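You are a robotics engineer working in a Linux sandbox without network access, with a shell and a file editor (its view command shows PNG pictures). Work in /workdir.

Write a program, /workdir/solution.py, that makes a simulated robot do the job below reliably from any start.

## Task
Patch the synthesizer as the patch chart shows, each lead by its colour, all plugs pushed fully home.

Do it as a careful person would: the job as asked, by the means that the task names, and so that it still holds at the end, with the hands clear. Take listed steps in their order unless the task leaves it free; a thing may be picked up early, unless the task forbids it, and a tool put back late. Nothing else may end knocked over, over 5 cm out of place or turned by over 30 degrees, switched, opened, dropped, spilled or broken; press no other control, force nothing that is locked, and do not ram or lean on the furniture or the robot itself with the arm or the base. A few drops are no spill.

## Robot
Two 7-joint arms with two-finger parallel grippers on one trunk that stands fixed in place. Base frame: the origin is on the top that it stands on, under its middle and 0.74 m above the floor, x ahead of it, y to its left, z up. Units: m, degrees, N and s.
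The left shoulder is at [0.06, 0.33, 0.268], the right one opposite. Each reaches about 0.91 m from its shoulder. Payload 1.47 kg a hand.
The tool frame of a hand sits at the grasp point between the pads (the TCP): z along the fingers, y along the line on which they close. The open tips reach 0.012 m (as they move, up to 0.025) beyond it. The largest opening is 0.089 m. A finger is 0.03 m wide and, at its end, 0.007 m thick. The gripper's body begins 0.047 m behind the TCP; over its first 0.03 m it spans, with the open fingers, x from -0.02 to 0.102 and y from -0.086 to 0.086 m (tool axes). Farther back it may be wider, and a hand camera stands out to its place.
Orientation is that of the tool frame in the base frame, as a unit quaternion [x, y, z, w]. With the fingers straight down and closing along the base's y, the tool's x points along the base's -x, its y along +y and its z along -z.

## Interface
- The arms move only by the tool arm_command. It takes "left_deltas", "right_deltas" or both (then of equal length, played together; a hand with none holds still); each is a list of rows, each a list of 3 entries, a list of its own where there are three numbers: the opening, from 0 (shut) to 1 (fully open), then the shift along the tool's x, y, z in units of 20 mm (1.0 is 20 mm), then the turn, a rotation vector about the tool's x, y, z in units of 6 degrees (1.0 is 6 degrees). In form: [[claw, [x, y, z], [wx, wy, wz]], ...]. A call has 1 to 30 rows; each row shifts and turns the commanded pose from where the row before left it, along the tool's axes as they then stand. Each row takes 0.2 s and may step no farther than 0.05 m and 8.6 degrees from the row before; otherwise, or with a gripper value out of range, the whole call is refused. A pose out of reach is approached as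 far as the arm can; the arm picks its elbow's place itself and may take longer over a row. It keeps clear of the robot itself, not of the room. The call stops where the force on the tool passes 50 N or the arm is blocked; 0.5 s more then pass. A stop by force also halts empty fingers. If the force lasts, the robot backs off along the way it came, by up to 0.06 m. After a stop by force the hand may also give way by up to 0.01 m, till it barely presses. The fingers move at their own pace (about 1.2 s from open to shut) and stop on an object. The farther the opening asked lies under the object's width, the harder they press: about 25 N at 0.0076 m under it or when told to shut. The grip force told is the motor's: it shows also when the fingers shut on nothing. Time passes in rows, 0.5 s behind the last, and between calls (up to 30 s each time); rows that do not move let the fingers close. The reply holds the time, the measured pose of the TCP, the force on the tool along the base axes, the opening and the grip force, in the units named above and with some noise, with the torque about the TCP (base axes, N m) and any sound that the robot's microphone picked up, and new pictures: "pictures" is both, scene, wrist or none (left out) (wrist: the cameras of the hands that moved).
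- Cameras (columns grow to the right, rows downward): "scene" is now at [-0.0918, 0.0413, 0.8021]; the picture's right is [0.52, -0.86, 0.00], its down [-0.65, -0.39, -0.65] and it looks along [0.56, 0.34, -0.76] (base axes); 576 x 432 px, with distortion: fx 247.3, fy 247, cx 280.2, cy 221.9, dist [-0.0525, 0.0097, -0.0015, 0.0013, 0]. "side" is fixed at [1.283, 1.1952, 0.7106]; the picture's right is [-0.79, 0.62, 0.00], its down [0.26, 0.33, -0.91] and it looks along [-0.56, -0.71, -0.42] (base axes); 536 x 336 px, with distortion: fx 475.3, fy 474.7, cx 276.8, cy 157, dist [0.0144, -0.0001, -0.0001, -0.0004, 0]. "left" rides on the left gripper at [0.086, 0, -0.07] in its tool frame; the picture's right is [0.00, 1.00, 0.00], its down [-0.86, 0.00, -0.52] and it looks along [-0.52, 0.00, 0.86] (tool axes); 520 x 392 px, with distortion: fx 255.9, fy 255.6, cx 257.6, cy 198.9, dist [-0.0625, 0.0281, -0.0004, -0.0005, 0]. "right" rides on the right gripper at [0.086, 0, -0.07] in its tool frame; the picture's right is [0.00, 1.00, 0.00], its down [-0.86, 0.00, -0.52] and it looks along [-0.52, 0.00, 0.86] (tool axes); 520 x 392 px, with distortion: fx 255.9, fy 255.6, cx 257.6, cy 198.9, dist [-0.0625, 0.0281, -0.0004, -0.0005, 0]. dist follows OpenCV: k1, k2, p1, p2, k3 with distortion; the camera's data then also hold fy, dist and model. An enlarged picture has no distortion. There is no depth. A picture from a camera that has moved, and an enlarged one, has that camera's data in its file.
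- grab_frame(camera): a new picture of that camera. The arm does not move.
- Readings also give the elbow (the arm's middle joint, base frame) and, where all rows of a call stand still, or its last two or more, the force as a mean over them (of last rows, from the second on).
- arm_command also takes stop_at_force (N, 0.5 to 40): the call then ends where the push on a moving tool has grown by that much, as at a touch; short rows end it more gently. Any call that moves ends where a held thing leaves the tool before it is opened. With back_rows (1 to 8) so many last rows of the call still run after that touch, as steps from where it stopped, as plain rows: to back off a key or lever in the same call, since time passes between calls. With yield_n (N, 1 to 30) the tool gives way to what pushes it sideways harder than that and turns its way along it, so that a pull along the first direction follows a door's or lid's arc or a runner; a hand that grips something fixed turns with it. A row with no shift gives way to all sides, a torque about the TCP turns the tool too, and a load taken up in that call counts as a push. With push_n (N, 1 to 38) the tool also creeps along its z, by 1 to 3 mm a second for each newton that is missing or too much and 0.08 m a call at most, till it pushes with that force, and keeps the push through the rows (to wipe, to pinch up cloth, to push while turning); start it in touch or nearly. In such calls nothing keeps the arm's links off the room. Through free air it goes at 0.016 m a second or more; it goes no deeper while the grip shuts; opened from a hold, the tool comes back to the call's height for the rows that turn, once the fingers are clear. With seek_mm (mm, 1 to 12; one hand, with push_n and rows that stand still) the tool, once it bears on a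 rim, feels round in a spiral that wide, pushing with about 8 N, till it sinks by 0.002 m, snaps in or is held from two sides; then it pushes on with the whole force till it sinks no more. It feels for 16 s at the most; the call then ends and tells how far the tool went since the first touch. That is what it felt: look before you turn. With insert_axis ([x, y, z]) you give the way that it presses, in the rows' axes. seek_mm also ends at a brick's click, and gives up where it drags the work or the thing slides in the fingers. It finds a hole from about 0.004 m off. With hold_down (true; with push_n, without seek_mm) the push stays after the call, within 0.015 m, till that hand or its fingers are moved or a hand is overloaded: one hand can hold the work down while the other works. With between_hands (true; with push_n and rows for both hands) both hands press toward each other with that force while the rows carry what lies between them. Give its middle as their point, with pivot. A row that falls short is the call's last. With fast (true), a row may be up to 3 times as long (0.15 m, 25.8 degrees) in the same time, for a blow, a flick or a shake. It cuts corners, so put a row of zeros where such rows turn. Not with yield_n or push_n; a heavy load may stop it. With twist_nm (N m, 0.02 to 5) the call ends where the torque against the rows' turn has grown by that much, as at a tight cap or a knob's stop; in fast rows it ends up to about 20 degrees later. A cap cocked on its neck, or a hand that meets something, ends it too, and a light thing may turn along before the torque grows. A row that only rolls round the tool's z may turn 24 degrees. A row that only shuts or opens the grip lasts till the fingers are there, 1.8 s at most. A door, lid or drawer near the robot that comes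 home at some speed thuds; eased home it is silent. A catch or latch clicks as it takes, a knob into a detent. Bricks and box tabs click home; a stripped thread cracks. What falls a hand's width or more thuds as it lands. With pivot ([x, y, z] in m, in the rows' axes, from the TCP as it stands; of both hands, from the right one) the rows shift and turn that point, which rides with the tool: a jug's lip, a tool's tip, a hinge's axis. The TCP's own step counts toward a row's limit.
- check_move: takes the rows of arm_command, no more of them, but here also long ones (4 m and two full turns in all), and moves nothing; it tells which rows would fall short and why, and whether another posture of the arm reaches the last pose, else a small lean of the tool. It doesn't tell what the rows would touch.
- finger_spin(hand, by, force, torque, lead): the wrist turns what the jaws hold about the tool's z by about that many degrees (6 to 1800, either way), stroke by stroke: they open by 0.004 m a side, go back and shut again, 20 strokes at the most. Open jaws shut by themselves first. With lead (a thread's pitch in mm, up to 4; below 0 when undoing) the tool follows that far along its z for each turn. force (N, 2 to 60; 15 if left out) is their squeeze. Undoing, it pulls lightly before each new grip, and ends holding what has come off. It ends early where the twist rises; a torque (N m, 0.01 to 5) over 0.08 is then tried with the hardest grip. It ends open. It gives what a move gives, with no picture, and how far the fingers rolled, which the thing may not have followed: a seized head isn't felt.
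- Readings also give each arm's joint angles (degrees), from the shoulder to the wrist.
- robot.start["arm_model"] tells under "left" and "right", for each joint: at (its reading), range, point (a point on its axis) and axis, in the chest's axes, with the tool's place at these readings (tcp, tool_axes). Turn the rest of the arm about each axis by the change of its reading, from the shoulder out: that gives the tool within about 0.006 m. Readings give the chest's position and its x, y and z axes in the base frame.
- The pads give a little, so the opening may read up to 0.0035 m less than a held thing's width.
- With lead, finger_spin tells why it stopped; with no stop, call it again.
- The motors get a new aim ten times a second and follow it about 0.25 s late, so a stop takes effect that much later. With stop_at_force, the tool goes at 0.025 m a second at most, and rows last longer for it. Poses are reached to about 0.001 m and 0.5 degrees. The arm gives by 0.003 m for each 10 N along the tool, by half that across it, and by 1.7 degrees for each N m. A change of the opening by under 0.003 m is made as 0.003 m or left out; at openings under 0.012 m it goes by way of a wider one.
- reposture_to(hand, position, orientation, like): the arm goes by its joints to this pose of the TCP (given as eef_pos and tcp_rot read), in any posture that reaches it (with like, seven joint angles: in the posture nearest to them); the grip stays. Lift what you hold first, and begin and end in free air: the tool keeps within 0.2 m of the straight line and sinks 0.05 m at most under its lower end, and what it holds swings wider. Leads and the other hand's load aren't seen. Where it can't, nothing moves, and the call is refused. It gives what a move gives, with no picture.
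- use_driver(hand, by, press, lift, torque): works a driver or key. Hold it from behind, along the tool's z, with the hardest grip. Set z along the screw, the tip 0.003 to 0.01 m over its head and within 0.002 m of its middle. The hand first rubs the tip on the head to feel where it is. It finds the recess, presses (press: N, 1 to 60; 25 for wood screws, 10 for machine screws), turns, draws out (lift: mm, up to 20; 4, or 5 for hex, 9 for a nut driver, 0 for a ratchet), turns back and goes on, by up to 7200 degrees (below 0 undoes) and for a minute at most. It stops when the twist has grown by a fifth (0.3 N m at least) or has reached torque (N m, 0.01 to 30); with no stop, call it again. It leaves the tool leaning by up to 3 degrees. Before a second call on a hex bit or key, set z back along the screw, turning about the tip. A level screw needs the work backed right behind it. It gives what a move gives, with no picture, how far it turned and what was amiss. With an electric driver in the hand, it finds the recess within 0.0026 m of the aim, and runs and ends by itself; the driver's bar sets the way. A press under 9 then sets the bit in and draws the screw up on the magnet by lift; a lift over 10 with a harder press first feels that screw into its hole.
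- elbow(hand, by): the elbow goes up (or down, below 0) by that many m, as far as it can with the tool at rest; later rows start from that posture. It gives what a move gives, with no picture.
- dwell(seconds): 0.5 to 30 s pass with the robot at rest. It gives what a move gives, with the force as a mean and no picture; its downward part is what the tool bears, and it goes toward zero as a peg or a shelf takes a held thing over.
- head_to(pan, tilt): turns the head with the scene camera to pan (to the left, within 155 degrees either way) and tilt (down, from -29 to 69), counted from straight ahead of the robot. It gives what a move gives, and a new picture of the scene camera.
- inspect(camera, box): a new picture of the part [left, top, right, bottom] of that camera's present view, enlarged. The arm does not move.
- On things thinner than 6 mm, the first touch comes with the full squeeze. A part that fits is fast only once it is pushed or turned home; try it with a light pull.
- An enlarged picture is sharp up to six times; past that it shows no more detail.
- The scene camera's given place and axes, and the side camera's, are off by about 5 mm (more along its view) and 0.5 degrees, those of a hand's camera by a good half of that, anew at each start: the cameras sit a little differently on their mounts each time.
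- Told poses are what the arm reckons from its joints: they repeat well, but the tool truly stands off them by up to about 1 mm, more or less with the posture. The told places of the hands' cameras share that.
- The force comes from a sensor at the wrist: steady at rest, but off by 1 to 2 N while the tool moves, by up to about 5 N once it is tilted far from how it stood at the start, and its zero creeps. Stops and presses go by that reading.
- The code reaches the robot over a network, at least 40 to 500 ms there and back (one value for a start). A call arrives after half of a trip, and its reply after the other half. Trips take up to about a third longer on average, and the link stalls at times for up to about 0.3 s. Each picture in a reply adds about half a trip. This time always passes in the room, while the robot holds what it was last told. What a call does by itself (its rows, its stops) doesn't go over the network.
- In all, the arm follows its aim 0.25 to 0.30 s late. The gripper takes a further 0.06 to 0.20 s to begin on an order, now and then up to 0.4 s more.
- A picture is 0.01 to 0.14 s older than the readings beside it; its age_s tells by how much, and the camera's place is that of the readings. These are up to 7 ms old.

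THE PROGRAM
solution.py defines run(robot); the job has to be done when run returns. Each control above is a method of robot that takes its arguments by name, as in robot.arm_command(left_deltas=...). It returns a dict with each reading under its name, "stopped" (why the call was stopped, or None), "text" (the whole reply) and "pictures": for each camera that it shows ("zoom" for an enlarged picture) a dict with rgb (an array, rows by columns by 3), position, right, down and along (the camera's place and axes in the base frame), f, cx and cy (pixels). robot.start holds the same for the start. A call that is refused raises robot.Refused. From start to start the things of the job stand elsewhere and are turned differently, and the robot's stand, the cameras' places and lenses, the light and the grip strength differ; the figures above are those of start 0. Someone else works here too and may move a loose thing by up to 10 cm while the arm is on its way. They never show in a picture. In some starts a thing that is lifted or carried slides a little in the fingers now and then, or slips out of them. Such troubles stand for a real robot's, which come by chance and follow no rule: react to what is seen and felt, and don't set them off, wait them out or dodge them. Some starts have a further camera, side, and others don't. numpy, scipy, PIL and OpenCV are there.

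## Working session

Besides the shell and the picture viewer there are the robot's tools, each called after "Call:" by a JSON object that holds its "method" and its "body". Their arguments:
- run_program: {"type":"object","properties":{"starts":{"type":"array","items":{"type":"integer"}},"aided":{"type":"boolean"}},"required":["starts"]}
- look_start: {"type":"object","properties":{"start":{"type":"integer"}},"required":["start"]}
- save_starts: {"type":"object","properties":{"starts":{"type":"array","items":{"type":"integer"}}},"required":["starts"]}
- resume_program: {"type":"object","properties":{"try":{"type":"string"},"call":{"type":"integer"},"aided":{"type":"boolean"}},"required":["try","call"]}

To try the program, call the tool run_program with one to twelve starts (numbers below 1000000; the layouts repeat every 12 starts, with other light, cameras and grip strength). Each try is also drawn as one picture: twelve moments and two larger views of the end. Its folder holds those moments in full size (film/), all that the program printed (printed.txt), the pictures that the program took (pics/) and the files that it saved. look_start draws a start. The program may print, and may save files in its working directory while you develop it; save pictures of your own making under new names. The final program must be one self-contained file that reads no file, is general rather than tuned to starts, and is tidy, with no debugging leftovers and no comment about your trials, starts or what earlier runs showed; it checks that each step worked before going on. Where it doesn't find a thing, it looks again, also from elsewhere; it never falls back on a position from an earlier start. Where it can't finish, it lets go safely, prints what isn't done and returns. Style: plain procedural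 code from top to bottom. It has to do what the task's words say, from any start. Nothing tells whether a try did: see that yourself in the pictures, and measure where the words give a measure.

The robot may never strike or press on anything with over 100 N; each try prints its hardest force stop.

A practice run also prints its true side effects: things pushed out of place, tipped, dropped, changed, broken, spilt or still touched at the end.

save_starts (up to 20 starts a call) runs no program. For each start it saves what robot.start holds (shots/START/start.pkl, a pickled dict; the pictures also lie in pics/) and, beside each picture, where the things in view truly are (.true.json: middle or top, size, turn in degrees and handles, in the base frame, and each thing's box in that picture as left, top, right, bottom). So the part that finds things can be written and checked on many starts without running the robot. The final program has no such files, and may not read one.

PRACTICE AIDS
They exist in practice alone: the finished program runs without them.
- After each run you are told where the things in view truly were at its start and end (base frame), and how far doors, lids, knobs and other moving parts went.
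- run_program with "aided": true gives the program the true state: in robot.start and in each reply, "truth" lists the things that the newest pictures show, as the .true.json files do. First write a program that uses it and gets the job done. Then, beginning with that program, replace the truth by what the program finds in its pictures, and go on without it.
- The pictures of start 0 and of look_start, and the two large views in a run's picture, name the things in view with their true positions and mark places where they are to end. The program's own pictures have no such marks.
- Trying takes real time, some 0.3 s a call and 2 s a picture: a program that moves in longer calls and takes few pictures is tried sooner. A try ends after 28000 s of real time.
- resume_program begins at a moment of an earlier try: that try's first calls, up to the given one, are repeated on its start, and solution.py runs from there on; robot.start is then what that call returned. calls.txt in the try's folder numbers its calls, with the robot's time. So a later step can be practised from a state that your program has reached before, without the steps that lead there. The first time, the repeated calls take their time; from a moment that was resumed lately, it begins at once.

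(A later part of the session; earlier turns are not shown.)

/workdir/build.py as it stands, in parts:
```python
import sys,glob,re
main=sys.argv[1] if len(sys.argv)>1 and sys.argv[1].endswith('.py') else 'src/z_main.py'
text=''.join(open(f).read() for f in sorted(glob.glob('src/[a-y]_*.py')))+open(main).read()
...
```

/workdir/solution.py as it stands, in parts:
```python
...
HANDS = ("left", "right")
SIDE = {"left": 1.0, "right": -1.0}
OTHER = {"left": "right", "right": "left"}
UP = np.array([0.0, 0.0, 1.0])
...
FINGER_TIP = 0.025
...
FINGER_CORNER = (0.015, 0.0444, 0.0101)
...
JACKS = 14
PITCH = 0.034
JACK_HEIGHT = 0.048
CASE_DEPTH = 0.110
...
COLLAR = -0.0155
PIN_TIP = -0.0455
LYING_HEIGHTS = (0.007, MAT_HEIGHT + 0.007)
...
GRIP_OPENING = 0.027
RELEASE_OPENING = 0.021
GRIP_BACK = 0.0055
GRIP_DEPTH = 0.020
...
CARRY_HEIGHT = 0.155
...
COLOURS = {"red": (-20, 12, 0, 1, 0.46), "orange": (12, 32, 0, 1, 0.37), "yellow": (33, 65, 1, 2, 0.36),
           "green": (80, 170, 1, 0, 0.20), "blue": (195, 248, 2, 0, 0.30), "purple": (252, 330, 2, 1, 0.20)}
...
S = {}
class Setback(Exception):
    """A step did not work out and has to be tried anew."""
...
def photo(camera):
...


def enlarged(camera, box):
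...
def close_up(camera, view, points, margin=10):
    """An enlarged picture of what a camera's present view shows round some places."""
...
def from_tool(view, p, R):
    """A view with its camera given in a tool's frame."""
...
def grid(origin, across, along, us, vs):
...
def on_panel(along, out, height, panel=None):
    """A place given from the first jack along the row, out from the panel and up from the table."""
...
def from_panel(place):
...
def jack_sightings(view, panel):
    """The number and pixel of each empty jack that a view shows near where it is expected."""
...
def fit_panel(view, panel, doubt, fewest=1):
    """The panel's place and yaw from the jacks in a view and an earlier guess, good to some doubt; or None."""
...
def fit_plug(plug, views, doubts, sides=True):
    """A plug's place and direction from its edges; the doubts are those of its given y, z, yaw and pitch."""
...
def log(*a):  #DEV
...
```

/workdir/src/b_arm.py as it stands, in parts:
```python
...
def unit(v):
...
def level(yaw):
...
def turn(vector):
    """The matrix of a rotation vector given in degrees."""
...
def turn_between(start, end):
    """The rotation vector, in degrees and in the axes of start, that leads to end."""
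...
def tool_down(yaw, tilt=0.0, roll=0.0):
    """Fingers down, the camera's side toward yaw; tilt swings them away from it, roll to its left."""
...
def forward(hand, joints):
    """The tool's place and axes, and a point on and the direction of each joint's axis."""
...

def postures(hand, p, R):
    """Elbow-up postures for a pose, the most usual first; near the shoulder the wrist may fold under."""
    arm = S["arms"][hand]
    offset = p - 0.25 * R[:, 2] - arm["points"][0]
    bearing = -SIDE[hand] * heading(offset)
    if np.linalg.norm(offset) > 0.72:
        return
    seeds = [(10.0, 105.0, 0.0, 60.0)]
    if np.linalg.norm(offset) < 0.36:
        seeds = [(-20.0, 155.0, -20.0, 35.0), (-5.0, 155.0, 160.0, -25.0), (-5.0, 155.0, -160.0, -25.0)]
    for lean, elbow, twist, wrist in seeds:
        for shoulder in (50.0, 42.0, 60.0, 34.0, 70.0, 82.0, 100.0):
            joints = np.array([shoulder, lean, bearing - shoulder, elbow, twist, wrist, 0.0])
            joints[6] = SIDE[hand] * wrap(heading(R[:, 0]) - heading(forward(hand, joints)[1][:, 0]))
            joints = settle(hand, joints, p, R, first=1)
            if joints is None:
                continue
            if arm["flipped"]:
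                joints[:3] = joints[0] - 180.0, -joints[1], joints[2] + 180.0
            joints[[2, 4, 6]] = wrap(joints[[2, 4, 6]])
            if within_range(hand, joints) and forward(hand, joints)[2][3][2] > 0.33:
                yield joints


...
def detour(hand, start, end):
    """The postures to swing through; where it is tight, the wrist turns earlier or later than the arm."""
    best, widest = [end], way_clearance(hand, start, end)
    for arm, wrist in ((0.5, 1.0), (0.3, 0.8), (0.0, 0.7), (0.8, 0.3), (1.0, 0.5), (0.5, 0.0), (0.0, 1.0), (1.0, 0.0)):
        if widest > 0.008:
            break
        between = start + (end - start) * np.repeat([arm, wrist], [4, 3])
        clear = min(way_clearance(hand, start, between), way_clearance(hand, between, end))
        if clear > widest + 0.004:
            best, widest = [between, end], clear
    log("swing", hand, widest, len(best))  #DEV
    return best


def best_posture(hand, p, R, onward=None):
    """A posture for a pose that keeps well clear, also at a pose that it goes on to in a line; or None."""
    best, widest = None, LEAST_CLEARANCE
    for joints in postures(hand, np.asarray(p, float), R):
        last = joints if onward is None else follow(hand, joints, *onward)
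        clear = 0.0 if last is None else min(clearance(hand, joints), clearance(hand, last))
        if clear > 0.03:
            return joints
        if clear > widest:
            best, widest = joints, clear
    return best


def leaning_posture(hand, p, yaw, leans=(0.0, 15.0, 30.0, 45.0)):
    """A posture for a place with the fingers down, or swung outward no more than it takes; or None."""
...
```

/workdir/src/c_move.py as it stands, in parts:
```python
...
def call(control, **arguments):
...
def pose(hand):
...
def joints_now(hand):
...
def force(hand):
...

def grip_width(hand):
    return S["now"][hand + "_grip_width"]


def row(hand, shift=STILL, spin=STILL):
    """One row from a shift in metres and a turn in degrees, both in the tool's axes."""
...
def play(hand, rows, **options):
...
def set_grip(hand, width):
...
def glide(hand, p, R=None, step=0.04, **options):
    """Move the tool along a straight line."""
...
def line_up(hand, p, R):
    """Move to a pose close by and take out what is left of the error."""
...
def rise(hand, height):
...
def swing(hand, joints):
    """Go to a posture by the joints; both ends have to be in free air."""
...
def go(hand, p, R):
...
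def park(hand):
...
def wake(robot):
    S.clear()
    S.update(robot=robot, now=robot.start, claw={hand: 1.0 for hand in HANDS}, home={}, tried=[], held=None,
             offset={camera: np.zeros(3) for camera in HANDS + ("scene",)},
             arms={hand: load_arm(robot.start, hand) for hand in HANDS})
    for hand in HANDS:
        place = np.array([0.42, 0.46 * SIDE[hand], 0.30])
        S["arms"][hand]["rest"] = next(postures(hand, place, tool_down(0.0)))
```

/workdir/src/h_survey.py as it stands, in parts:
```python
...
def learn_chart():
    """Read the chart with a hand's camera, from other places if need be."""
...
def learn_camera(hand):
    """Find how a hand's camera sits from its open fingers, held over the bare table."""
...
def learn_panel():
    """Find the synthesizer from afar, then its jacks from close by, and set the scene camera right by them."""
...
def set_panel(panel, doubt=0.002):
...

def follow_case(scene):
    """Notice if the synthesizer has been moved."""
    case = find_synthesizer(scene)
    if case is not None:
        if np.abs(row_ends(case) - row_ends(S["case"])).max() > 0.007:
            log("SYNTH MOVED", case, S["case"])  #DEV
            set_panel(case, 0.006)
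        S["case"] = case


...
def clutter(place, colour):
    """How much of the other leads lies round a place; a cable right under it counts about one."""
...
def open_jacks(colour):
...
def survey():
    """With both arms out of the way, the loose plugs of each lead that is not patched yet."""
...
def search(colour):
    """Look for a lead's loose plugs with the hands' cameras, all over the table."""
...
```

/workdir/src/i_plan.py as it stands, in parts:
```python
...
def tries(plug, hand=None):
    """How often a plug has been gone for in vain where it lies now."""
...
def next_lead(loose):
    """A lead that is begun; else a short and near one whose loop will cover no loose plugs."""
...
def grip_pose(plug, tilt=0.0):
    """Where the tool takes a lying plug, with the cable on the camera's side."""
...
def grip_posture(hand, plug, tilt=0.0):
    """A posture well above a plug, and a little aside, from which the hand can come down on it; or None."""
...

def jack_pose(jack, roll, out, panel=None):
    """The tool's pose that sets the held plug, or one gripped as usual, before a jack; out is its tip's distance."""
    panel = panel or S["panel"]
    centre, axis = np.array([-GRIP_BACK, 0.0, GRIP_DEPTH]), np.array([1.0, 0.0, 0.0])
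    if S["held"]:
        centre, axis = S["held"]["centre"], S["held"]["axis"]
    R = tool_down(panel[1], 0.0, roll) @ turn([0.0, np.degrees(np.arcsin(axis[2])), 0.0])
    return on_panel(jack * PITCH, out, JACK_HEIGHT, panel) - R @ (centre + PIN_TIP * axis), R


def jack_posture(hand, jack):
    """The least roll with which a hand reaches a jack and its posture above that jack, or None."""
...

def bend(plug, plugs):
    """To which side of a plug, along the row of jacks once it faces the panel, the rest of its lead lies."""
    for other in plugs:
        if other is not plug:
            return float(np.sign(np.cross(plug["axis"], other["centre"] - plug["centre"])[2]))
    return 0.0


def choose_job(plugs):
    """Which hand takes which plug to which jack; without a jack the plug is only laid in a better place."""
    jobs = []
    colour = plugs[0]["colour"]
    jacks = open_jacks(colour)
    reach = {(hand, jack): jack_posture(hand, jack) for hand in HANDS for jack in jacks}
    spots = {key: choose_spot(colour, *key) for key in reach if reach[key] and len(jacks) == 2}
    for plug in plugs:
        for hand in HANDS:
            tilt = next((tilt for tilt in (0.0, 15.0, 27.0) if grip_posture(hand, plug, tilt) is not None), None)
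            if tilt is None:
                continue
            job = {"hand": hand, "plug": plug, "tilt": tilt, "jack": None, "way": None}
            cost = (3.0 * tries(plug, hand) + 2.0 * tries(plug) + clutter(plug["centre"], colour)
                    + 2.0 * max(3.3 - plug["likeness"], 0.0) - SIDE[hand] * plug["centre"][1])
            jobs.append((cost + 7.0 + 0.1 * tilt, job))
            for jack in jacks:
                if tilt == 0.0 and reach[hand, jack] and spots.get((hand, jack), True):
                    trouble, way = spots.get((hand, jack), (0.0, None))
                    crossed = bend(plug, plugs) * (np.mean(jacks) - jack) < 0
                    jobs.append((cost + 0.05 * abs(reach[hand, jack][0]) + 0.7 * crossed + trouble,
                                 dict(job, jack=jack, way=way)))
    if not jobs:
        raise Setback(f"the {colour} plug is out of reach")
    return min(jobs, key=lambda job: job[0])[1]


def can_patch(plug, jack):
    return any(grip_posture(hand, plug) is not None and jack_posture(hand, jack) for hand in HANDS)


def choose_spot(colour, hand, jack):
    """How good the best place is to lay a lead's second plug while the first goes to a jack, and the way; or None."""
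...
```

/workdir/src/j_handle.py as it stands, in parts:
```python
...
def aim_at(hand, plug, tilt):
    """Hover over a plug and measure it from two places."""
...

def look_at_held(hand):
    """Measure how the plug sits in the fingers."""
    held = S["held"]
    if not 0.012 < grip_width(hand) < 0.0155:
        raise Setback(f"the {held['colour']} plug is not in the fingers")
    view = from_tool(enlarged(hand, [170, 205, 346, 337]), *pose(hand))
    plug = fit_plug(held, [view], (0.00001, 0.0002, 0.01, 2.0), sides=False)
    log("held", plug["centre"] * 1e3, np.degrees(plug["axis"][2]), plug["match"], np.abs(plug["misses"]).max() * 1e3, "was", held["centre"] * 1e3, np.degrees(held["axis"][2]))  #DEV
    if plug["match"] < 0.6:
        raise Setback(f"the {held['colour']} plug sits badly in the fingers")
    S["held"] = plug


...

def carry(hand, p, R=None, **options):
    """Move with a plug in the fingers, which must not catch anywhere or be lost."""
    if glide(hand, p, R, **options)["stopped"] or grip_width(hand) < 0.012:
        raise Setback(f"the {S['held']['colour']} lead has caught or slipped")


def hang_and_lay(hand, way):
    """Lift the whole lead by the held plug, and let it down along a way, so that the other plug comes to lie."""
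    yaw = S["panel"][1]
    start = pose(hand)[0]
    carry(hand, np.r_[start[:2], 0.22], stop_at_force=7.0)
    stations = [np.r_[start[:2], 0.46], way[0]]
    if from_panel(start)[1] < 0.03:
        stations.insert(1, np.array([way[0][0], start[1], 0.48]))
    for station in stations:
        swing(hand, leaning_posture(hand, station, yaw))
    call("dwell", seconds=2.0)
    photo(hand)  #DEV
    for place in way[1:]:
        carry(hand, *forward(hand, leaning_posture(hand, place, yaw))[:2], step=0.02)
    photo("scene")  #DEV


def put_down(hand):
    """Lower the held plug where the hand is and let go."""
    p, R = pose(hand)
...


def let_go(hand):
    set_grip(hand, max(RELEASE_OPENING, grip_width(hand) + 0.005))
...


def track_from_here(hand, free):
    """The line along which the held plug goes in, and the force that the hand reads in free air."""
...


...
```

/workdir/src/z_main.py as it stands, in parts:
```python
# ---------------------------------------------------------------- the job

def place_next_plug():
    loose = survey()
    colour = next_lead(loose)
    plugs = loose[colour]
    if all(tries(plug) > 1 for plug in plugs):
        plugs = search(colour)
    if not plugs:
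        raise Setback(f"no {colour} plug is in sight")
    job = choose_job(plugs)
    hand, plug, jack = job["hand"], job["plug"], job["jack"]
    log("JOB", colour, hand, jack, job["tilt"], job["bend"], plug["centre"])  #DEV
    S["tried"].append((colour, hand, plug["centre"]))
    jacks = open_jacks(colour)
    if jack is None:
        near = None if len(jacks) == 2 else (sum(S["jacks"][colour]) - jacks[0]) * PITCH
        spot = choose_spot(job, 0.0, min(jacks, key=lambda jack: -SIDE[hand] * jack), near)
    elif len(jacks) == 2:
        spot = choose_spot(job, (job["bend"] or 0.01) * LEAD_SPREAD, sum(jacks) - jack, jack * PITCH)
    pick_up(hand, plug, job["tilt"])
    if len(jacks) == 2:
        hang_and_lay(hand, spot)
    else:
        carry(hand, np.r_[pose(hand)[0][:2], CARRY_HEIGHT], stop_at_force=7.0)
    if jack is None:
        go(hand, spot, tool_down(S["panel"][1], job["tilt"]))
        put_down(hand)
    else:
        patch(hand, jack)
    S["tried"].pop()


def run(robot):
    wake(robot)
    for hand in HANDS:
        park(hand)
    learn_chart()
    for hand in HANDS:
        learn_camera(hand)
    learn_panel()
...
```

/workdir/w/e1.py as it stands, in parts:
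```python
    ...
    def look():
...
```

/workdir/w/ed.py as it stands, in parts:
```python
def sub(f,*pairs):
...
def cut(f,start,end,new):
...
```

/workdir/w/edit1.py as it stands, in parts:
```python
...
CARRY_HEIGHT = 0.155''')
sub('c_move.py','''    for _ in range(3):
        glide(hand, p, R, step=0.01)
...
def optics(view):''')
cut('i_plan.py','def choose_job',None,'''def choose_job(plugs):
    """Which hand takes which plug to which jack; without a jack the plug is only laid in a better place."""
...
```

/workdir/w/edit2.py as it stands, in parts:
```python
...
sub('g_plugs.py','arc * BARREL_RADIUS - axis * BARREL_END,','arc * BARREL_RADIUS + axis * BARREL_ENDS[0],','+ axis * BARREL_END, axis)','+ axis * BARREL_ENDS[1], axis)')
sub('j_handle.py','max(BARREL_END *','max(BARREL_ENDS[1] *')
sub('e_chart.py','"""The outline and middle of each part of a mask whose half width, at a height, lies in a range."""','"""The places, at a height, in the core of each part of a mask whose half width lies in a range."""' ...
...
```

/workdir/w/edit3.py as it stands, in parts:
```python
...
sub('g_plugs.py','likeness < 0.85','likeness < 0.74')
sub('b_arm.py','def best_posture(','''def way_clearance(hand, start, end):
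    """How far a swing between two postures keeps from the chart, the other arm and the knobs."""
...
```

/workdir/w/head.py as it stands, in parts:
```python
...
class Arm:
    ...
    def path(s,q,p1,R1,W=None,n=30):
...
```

```bash
cd /workdir && cat > w/edit4.py <<'EOF'
import sys; sys.path.insert(0,'w')
from ed import sub,cut
sub('c_move.py','def grip_width(hand):','''def torque(hand):
    return np.array(S["now"][hand + "_wrist_torque"])


def grip_width(hand):''','home={}, tried=[], held=None,','''home={}, unsure={}, tried=[],
             held=None, brace=None,''')
cut('c_move.py','    log("swing"','def go(','''    for posture in detour(hand, joints_now(hand), joints):
        p, R = forward(hand, posture)[:2]
        try:
            call("reposture_to", hand=hand, position=[float(v) for v in p],
                 orientation=[float(v) for v in Rotation.from_matrix(R).as_quat()],
                 like=[float(v) for v in posture])
        except S["robot"].Refused as refusal:
            raise Setback(f"the {hand} arm finds no way: {refusal}")
        if np.linalg.norm(pose(hand)[0] - p) > 0.01:
            raise Setback(f"the {hand} arm did not get there")


''')
sub('i_plan.py','''def jack_pose(jack, roll, out, panel=None):
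    """The tool's pose that sets the held plug, or one gripped as usual, before a jack; out is its tip's distance."""
    panel = panel or S["panel"]
    centre, axis = np.array([-GRIP_BACK, 0.0, GRIP_DEPTH]), np.array([1.0, 0.0, 0.0])
    if S["held"]:
        centre, axis = S["held"]["centre"], S["held"]["axis"]
    R = tool_down(panel[1], 0.0, roll) @ turn([0.0, np.degrees(np.arcsin(axis[2])), 0.0])
    return on_panel(jack * PITCH, out, JACK_HEIGHT, panel) - R @ (centre + PIN_TIP * axis), R
''','''def level_pose(tip, yaw, roll=0.0):
    """The tool's pose that holds its plug, or one gripped as usual, level and with the tip at a place."""
    centre, axis = np.array([-GRIP_BACK, 0.0, GRIP_DEPTH]), np.array([1.0, 0.0, 0.0])
    if S["held"]:
        centre, axis = S["held"]["centre"], S["held"]["axis"]
    R = tool_down(yaw, 0.0, roll) @ turn([0.0, np.clip(np.degrees(np.arcsin(axis[2])), -20.0, 30.0), 0.0])
    return tip - R @ (centre + PIN_TIP * axis), R


def jack_pose(jack, roll, out):
    """The tool's pose that sets a plug's tip some way out from a jack."""
    return level_pose(on_panel(jack * PITCH, out, JACK_HEIGHT), S["panel"][1], roll)
''','def bend(','''def brace_posture(hand, jack):
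    """A pose behind the case, as nearly behind a jack as the arms allow, and the posture above it."""
    R = tool_down(S["panel"][1] - 90.0 * SIDE[hand], -35.0)
    folded = None
    for aside in SIDE[hand] * np.array([0.0, 0.03, -0.03, 0.06, -0.06, 0.1, 0.14]):
        along = np.clip(jack * PITCH + aside, 0.0, (JACKS - 1) * PITCH)
        p = on_panel(along + 0.02 * SIDE[hand], -CASE_DEPTH - 0.027, 0.08)
        joints = best_posture(hand, p + 0.11 * UP, R, (p, R), folding=False)
        if joints is not None and (folded is None or abs(aside) < 0.07):
            return p, R, joints
        joints = best_posture(hand, p + 0.11 * UP, R, (p, R))
        if joints is not None and folded is None:
            folded = p, R, joints
    return folded


def bend(''')
sub('b_arm.py','def postures(hand, p, R):','def postures(hand, p, R, folding=True):','''    for lean, elbow, twist, wrist in seeds:
''','''    for lean, elbow, twist, wrist in seeds[:3 if folding else 1]:
''','def best_posture(hand, p, R, onward=None):','def best_posture(hand, p, R, onward=None, folding=True):','postures(hand, np.asarray(p, float), R):','postures(hand, np.asarray(p, float), R, folding):')
cut('i_plan.py','def choose_job','def can_patch','''def choose_job(plugs):
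    """Which hand takes which plug toward which jack, and along which way it lays the lead if that is needed."""
    jobs = []
    colour = plugs[0]["colour"]
    jacks = open_jacks(colour)
    for hand in HANDS:
        tilts = [next((tilt for tilt in (0.0, 15.0, 27.0) if grip_posture(hand, plug, tilt) is not None), None)
                 for plug in plugs]
        for jack in jacks if any(tilt is not None for tilt in tilts) else []:
            reach = jack_posture(hand, jack)
            spot = choose_spot(colour, hand, jack) if len(jacks) == 2 else (0.0, None)
            for plug, tilt in zip(plugs, tilts):
                if tilt is not None and spot is not None:
                    crossed = bend(plug, plugs) * (np.mean(jacks) - jack) < 0
                    cost = (3.0 * tries(plug, hand) + 2.0 * tries(plug) + clutter(plug["centre"], colour)
                            + 2.0 * max(3.3 - plug["likeness"], 0.0) - SIDE[hand] * plug["centre"][1] + 0.15 * tilt
                            + (0.05 * abs(reach[0]) if reach else 7.0) + 0.7 * crossed + spot[0])
                    jobs.append((cost, {"hand": hand, "plug": plug, "tilt": tilt, "jack": jack, "way": spot[1]}))
    if not jobs:
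        raise Setback(f"the {colour} plug is out of reach")
    return min(jobs, key=lambda job: job[0])[1]


''')
cut('j_handle.py','def look_at_held','def carry','''def holds_plug(hand):
    return 0.012 < grip_width(hand) < 0.0155


def look_at_held(hand):
    """Measure how the plug sits in the fingers."""
    held = S["held"]
    if not holds_plug(hand):
        raise Setback(f"the {held['colour']} plug is not in the fingers")
    view = from_tool(enlarged(hand, [170, 205, 346, 337]), *pose(hand))
    S["held"] = fit_plug(held, [view], (0.00001, 0.0002, 0.01, 2.0), sides=False)
    log("held", S["held"]["centre"] * 1e3, np.degrees(S["held"]["axis"][2]), S["held"]["match"], np.abs(S["held"]["misses"]).max() * 1e3, "was", held["centre"] * 1e3, np.degrees(held["axis"][2]))  #DEV


def sits_well():
    """Whether the held plug is clearly seen to stand out far enough, and straight enough, to be pushed home."""
    centre, axis = S["held"]["centre"], S["held"]["axis"]
    corner = np.array([-FINGER_CORNER[0], 0.0, FINGER_TIP if axis[2] < 0 else -0.01])
    return (S["held"]["match"] > 0.6 and -0.2 < axis[2] < 0.3 and 0.008 < centre[2] < 0.0255
            and 0.001 < (corner - centre) @ axis - COLLAR < 0.016)


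def take(hand, plug, p, R):
    """Come down on a plug, shut the fingers and see how it sits."""
    line_up(hand, p + 0.03 * UP, R)
    glide(hand, p, R, step=0.01, stop_at_force=6.0)
    if np.linalg.norm(pose(hand)[0] - p) > 0.004:
        raise Setback(f"the fingers do not get down to the {plug['colour']} plug")
    set_grip(hand, 0.0)
    p, R = pose(hand)
    S["held"] = {"hand": hand, "colour": plug["colour"], "jack": plug.get("jack"),
                 "centre": (plug["centre"] - p) @ R * [1.0, 0.0, 1.0], "axis": unit(plug["axis"] @ R * [1.0, 0.0, 1.0])}
    look_at_held(hand)


def pick_up(hand, plug, tilt):
    plug = aim_at(hand, plug, tilt)
    p, R = grip_pose(plug, tilt)
    take(hand, plug, p + plug["lift"] * UP, R)


''')
sub('j_handle.py','or grip_width(hand) < 0.012:','or not holds_plug(hand):','''    for station in stations:
        swing(hand, leaning_posture(hand, station, yaw))
    call("dwell", seconds=2.0)
    photo(hand)  #DEV
''','''    for station in stations:
        swing(hand, leaning_posture(hand, station, yaw))
        if not holds_plug(hand):
            raise Setback(f"the {S['held']['colour']} lead has slipped")
    call("dwell", seconds=2.0)
''','''    photo("scene")  #DEV
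''','')
cut('j_handle.py','def put_down','def let_go','''def put_down(hand, near):
    """Lay the held plug on a clear part of the table near a place, or else where the hand is, and let go."""
    yaw, colour = S["panel"][1], S["held"]["colour"]
    steps = np.arange(-0.12, 0.121, 0.02)
    places = grid(near * [1.0, 1.0, 0.0] + 0.03 * UP, level(yaw + 90.0), level(yaw), steps, steps).reshape(-1, 3)
    places = [place for place in places if 0.09 < from_panel(place)[1] < 0.16]
    for place in sorted(places, key=lambda place: clutter(place, colour) + 4.0 * np.linalg.norm(place - near))[:12]:
        p, R = level_pose(place + PIN_TIP * level(yaw), yaw)
        joints = best_posture(hand, np.r_[p[:2], CARRY_HEIGHT], R, (p, R))
        if joints is not None:
            rise(hand, 0.14)
            swing(hand, joints)
            break
    p = pose(hand)[0]
    glide(hand, np.r_[p[:2], LYING_HEIGHTS[0] + GRIP_DEPTH], step=0.006, stop_at_force=3.0)
    let_go(hand)


''')
cut('j_handle.py','def track_from_here',None,'''# ---------------------------------------------------------------- putting plugs in

def held_tip():
    p, R = pose(S["held"]["hand"])
    return p + R @ (S["held"]["centre"] + PIN_TIP * S["held"]["axis"])


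def depth():
    """How far the held plug's pin has gone past the mouths of the jacks."""
    return -from_panel(held_tip())[1]


def new_track(hand, p, R):
    """A line for a hand to go in on, and what it feels there with no load on it."""
    return {"hand": hand, "p": p, "R": R, "force": force(hand), "torque": torque(hand), "push": 0.0, "snapped": False}


def nudge(track, inward):
    """Step the held plug toward the panel: on its track at first, and as the jack leads it once it is in one.

    A hand that braces the case presses back nearly as hard as the plug is pushed.
    """
    hand, out = track["hand"], level(S["panel"][1])
    p, R = pose(hand)
    load = force(hand) - track["force"]
    shift, spin = 0.6 * (track["p"] - p) + 0.00012 * load, 0.8 * turn_between(R, track["R"])
    if depth() > 0.004:
        arm = p - (held_tip() + 0.5 * depth() * out)
        twist = torque(hand) - track["torque"] + np.cross(arm, load)
        twist = np.clip(twist - (twist @ out) * out, -0.4, 0.4)
        shift, spin = 0.00014 * load + np.cross(np.radians(2.5 * twist), arm), 2.5 * twist @ R
        strain = np.linalg.norm(np.cross(load, out)) / 4.0 + np.linalg.norm(twist) / 0.3
        inward *= np.clip(1.6 - strain, 0.2, 1.0) if inward > 0 else 1.0
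        log("twist", twist, strain)  #DEV
    rows = {hand + "_deltas": [row(hand, (shift - (shift @ out + inward) * out) @ R, spin)]}
    if S["brace"]:
        other = OTHER[hand]
        lack = max(track["push"] + 2500.0 * inward - 4.0, 0.5) - (S["brace"]["force"] - force(other)) @ out
        rows[other + "_deltas"] = [row(other, np.clip(0.0003 * lack, -0.003, 0.002) * out @ pose(other)[1])]
    reply = call("arm_command", **rows)
    track["push"] = (force(hand) - track["force"]) @ out
    track["snapped"] |= "snap" in reply["text"]
    log("push", depth() * 1e3, track["push"], (from_panel(pose(hand)[0]) - from_panel(track["p"]))[::2] * 1e3, (force(hand) - track["force"])[1:], (S["brace"]["force"] - force(OTHER[hand])) @ out if S["brace"] else 0.0, turn_between(track["R"], pose(hand)[1]))  #DEV
    if reply["stopped"]:
        raise Setback("a hand was stopped while the plug went in")


def find_hole(hand, jack, roll):
    """Bring the held plug down before its jack and feel its tip into the hole."""
    sight_panel(hand)
    carry(hand, *jack_pose(jack, roll, 0.014), stop_at_force=5.0)
    for higher in (0.0, 0.003, -0.003):
        if jack not in jack_sightings(sight_panel(hand), S["panel"]):
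            raise Setback(f"jack {jack + 1} is not seen")
        look_at_held(hand)
        if not sits_well():
            raise Setback("the plug has slid in the fingers")
        p, R = jack_pose(jack, roll, 0.008)
        p, out = p + higher * UP, level(S["panel"][1])
        glide(hand, p, R, step=0.01)
        track = new_track(hand, p, R)
        for _ in range(20):
            if track["push"] < 3.5 and depth() < 0.006:
                nudge(track, 0.001 if abs(depth()) < 0.003 else 0.002)
        log("HOLE", jack, hand, roll, higher, "depth", depth() * 1e3, track["push"], (from_panel(pose(hand)[0]) - from_panel(p))[::2] * 1e3)  #DEV
        if depth() < 0.005:
            play(hand, [row(hand)] * 3, push_n=6.0, seek_mm=4.0, insert_axis=[float(v) for v in -out @ R])
            log("SEEK", jack, "depth", depth() * 1e3, (from_panel(pose(hand)[0]) - from_panel(p))[::2] * 1e3, turn_between(R, pose(hand)[1]), force(hand) - track["force"])  #DEV
        if depth() > 0.0055:
            return track
        glide(hand, pose(hand)[0] + (0.014 + depth()) * out, R, step=0.005)
    raise Setback(f"the plug does not enter jack {jack + 1}")


def brace(hand, jack):
    """Set a hand's shut fingers against the back of the case, behind a jack."""
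    found = brace_posture(hand, jack)
    if found is None:
        raise Setback("the back of the case is out of reach")
    p, R, joints = found
    set_grip(hand, 0.0)
    swing(hand, joints)
    glide(hand, p + 0.055 * UP, R)
    S["brace"] = {"hand": hand, "force": force(hand)}
    if glide(hand, p, R, step=0.01, stop_at_force=6.0)["stopped"]:
        raise Setback("the bracing hand has met something")
    touched = glide(hand, p + 0.025 * level(S["panel"][1]), step=0.003, stop_at_force=4.0)["stopped"]
    log("BRACE", jack * PITCH, from_panel(pose(hand)[0]), force(hand))  #DEV
    if not touched:
        raise Setback("the back of the case is not felt")


def unbrace():
    hand, S["brace"] = S["brace"]["hand"], None
    glide(hand, pose(hand)[0] - 0.008 * level(S["panel"][1]))
    rise(hand, 0.19)


def push_home(track, jack):
    """Brace the case, push the plug in till it snaps home, take the load off, let go and look."""
    hand, pin = track["hand"], COLLAR - PIN_TIP
    brace(OTHER[hand], jack)
    for _ in range(60):
        snapped = track["snapped"]
        nudge(track, 0.002 if track["push"] < 5.0 else 0.0012)
        if snapped or track["push"] > 36.0 or depth() > pin + 0.005:
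            break
    log("PUSHED", track["snapped"], (pin - depth()) * 1e3, track["push"])  #DEV
    for _ in range(8):
        if track["push"] > 3.0:
            nudge(track, -0.00022 * track["push"])
    let_go(hand)
    unbrace()
    glide(hand, pose(hand)[0] + 0.035 * UP + 0.02 * level(S["panel"][1]))
    proud = stands_out(hand, jack)
    if track["snapped"] and (proud is None or proud < 0.003) or S["unsure"][jack] and proud is not None and proud < 0.002:
        del S["unsure"][jack]


def stands_out(hand, jack):
    """How far the plug in a jack stands out beyond its seat, as a hand's camera above it shows; or None."""
    view = sight_panel(hand)
    barrel, out = on_panel(jack * PITCH, -COLLAR, JACK_HEIGHT), level(S["panel"][1])
    view = close_up(hand, view, [barrel - 0.02 * out, barrel + 0.05 * out], 15)
    fits = [fit_plug({"colour": S["home"][jack], "centre": barrel + more * out, "axis": out}, [view],
                     (1.0, 0.00005, 5.0, 0.1)) for more in (0.0, 0.007, 0.014, 0.021)]
    plug = max(fits, key=lambda plug: plug["match"])
    log("SEAT", jack, (from_panel(plug["centre"]) - from_panel(barrel)) * 1e3, plug["match"])  #DEV
    return float((plug["centre"] - barrel) @ out) if plug["match"] > 0.6 else None


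def patch(hand, jack):
    """Take the held plug to its jack and push it home."""
    reach = jack_posture(hand, jack)
    if reach is None or not sits_well():
        return put_down(hand, on_panel(jack * PITCH, 0.12, 0.0))
    swing(hand, reach[1])
    track = find_hole(hand, jack, reach[0])
    S["held"]["jack"], S["home"][jack], S["unsure"][jack] = jack, S["held"]["colour"], 0
    push_home(track, jack)


def hover_over(jack):
    """Bring a hand above a jack, the other one being out of the way; which hand it is and its roll."""
    for hand in sorted(HANDS, key=lambda hand: -SIDE[hand] * on_panel(jack * PITCH, 0.0, 0.0)[1]):
        park(OTHER[hand])
        reach = jack_posture(hand, jack)
        if reach is not None:
            swing(hand, reach[1])
            return hand, reach[0]
    raise Setback(f"jack {jack + 1} is out of reach")


def press_again(jack):
    """Take a new grip on a plug that may not be home and push it again; if it has come out, it counts as loose."""
    S["unsure"][jack] += 1
    hand, roll = hover_over(jack)
    set_grip(hand, GRIP_OPENING)
    proud = stands_out(hand, jack)
    if proud is None:
        colour = S["home"].pop(jack)
        if jack in jack_sightings(photo(hand), S["panel"]):
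            del S["unsure"][jack]
        else:
            S["home"][jack] = colour
        raise Setback(f"the plug in jack {jack + 1} is not seen")
    out = level(S["panel"][1])
    set_grip(hand, RELEASE_OPENING)
    take(hand, {"colour": S["home"][jack], "jack": jack, "axis": out,
                "centre": on_panel(jack * PITCH, proud - COLLAR, JACK_HEIGHT)},
         *jack_pose(jack, roll, proud - COLLAR + PIN_TIP))
    push_home(new_track(hand, *pose(hand)), jack)


''')
sub('h_survey.py','def follow_case','''def sight_panel(hand):
    """A view from a hand near the panel; the empty jacks in it tell anew where the panel is."""
    view = photo(hand)
    panel = fit_panel(view, S["panel"], S["doubt"])
    if panel is not None:
        set_panel(panel)
    return view


def follow_case''')
open('src/z_main.py','w').write('''# ---------------------------------------------------------------- the job

def prepare():
    for hand in HANDS:
        park(hand)
    learn_chart()
    for hand in HANDS:
        learn_camera(hand)
    learn_panel()


def place_next_plug():
    loose = survey()
    colour = next_lead(loose)
    plugs = loose[colour]
    if all(tries(plug) > 1 for plug in plugs):
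        plugs = search(colour)
    if not plugs:
        raise Setback(f"no {colour} plug is in sight")
    job = choose_job(plugs)
    hand, plug = job["hand"], job["plug"]
    log("JOB", colour, hand, job["jack"], job["tilt"], bend(plug, plugs), plug["centre"], job["way"] and from_panel(job["way"][0]))  #DEV
    S["tried"].append((colour, hand, plug["centre"]))
    pick_up(hand, plug, job["tilt"])
    if job["way"]:
        hang_and_lay(hand, job["way"])
    else:
        carry(hand, np.r_[pose(hand)[0][:2], CARRY_HEIGHT], stop_at_force=7.0)
    patch(hand, job["jack"])
    S["tried"].pop()


def inspect_all():
    """Look at every plug once more and note those that are not in place."""
    for jack in sorted(S["home"]):
        hand = hover_over(jack)[0]
        set_grip(hand, GRIP_OPENING)
        proud = stands_out(hand, jack)
        if proud is None or proud > 0.003:
            S["unsure"].setdefault(jack, 0)


def free_hands():
    """Let go of everything safely and move both arms out of the way."""
    if S["held"]:
        hand = S["held"]["hand"]
        if holds_plug(hand) and S["held"]["jack"] is None:
            if from_panel(held_tip())[1] < 0.015 and pose(hand)[0][2] < 0.1 and abs(from_panel(held_tip())[1]) < 0.03:
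                glide(hand, pose(hand)[0] + (0.02 + depth()) * level(S["panel"][1]), step=0.005)
            put_down(hand, pose(hand)[0])
        else:
            let_go(hand)
    if S["brace"]:
        unbrace()
    for hand in HANDS:
        park(hand)


def attempt(step, *arguments):
    """Carry out a step; after a setback, get the hands free again. Whether the step worked."""
    try:
        step(*arguments)
        return True
    except (Setback, S["robot"].Refused) as setback:
        log("SETBACK", setback)  #DEV
        print("Setback:", setback)
    for _ in range(2):
        try:
            free_hands()
            break
        except (Setback, S["robot"].Refused):
            if S["held"]:
                let_go(S["held"]["hand"])
    return False


def run(robot):
    wake(robot)
    if not any(attempt(prepare) for _ in range(2)):
        print("Not done: no lead is patched.")
        return
    inspected = False
    for _ in range(40):
        doubtful = [jack for jack, presses in S["unsure"].items() if presses < 3]
        if doubtful:
            attempt(press_again, doubtful[0])
        elif any(open_jacks(colour) for colour in COLOURS):
            attempt(place_next_plug)
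            inspected = False
        elif not inspected:
            inspected = attempt(inspect_all)
        else:
            break
    attempt(free_hands)
    photo("scene")  #DEV
    faults = [f"no {colour} plug is in jack {jack + 1}" for colour in COLOURS for jack in open_jacks(colour)]
    faults += [f"the plug in jack {jack + 1} may not be fully home" for jack in S["unsure"]]
    print("Not done: " + "; ".join(faults) + "." if faults else "All leads are patched and every plug is home.")
''')
EOF
python3 w/edit4.py && python3 build.py && python3 w/t22.py | head -6 && python3 -m pyflakes solution.py 2>/dev/null | head
```

```text
1508 lines
0 [ 0.45 -0.13] gre l5 b1 (0.40 0.10) | blu l3 b1 (0.32 0.13) | pur l9 b-1 (0.48 0.10) | ora l6 b1 (0.44 0.13) | yel r8 b-1 (0.04 0.13) | red l0 b1 (0.10 0.13) 1.2
1 [ 0.46 -0.22] gre l5 b1 (0.40 0.10) | blu l3 b1 (0.32 0.13) | pur r11 b-1 (0.28 0.13) | ora l6 b1 (0.44 0.13) | yel r8 b-1 (0.04 0.13) | red l0 b1 (0.16 0.13) 1.1
2 [ 0.44 -0.24] gre l5 b1 (0.40 0.10) | blu l3 b1 (0.32 0.13) | pur r11 b-1 (0.28 0.13) | yel r8 b-1 (0.04 0.13) | ora l6 b1 (0.44 0.13) | red l0 b1 (0.18 0.13) 0.9
3 [ 0.44 -0.12] gre l5 b1 (0.40 0.10) | blu l3 b1 (0.32 0.13) | pur l9 b1 (0.48 0.10) | yel r8 b-1 (0.04 0.13) | ora l6 b1 (0.44 0.13) | red l0 b1 (0.10 0.13) 0.9
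4 [ 0.45 -0.3 ] gre l5 b1 (0.40 0.10) | blu l3 b1 (0.32 0.13) | pur r9 b1 (0.42 0.10) | yel r8 b-1 (0.04 0.13) | ora l6 b1 (0.44 0.13) | red l2 b-1 (0.28 0.10) 0.9
5 [ 0.43 -0.12] gre l5 b1 (0.40 0.10) | blu l3 b1 (0.32 0.13) | pur l9 b1 (0.48 0.10) | yel r8 b-1 (0.04 0.13) | ora l6 b1 (0.44 0.13) | red l0 b1 (0.10 0.13) 0.9
```

```bash
cd /workdir && ls && ls src w | head -100 && wc -l src/*.py solution.py
```

```text
build.py
pics
runs
shots
solution.py
src
start0
w
src:
a_head.py
b_arm.py
c_move.py
d_cam.py
e_chart.py
f_panel.py
g_plugs.py
h_survey.py
i_plan.py
j_handle.py
y_dev.py
z_main.py

w:
a.png
b.png
base.py
cam.py
dev.py
e1.py
e2.py
e3.py
ed.py
edit1.py
edit2.py
edit3.py
edit4.py
exp.py
head.py
kin.py
m.py
mont.py
rep.py
s1.py
scene0.png
scene1.png
scene2.png
side0.png
side1.png
side2.png
t1.py
t10.py
t11.py
t12.py
t13.py
t14.py
t15.py
t16.py
t17.py
t18.py
t19.py
t2.py
t20.py
t21.py
t22.py
t23.py
t24.py
t25.py
t26.py
t27.py
t28.py
t29.py
t3.py
t4.py
t5.py
t6.py
t7.py
t8.py
t9.py
x14.py
    77 src/a_head.py
   183 src/b_arm.py
   114 src/c_move.py
    87 src/d_cam.py
    93 src/e_chart.py
   101 src/f_panel.py
   143 src/g_plugs.py
   154 src/h_survey.py
   131 src/i_plan.py
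   312 src/j_handle.py
    15 src/y_dev.py
    98 src/z_main.py
  1508 solution.py
  3016 total
```

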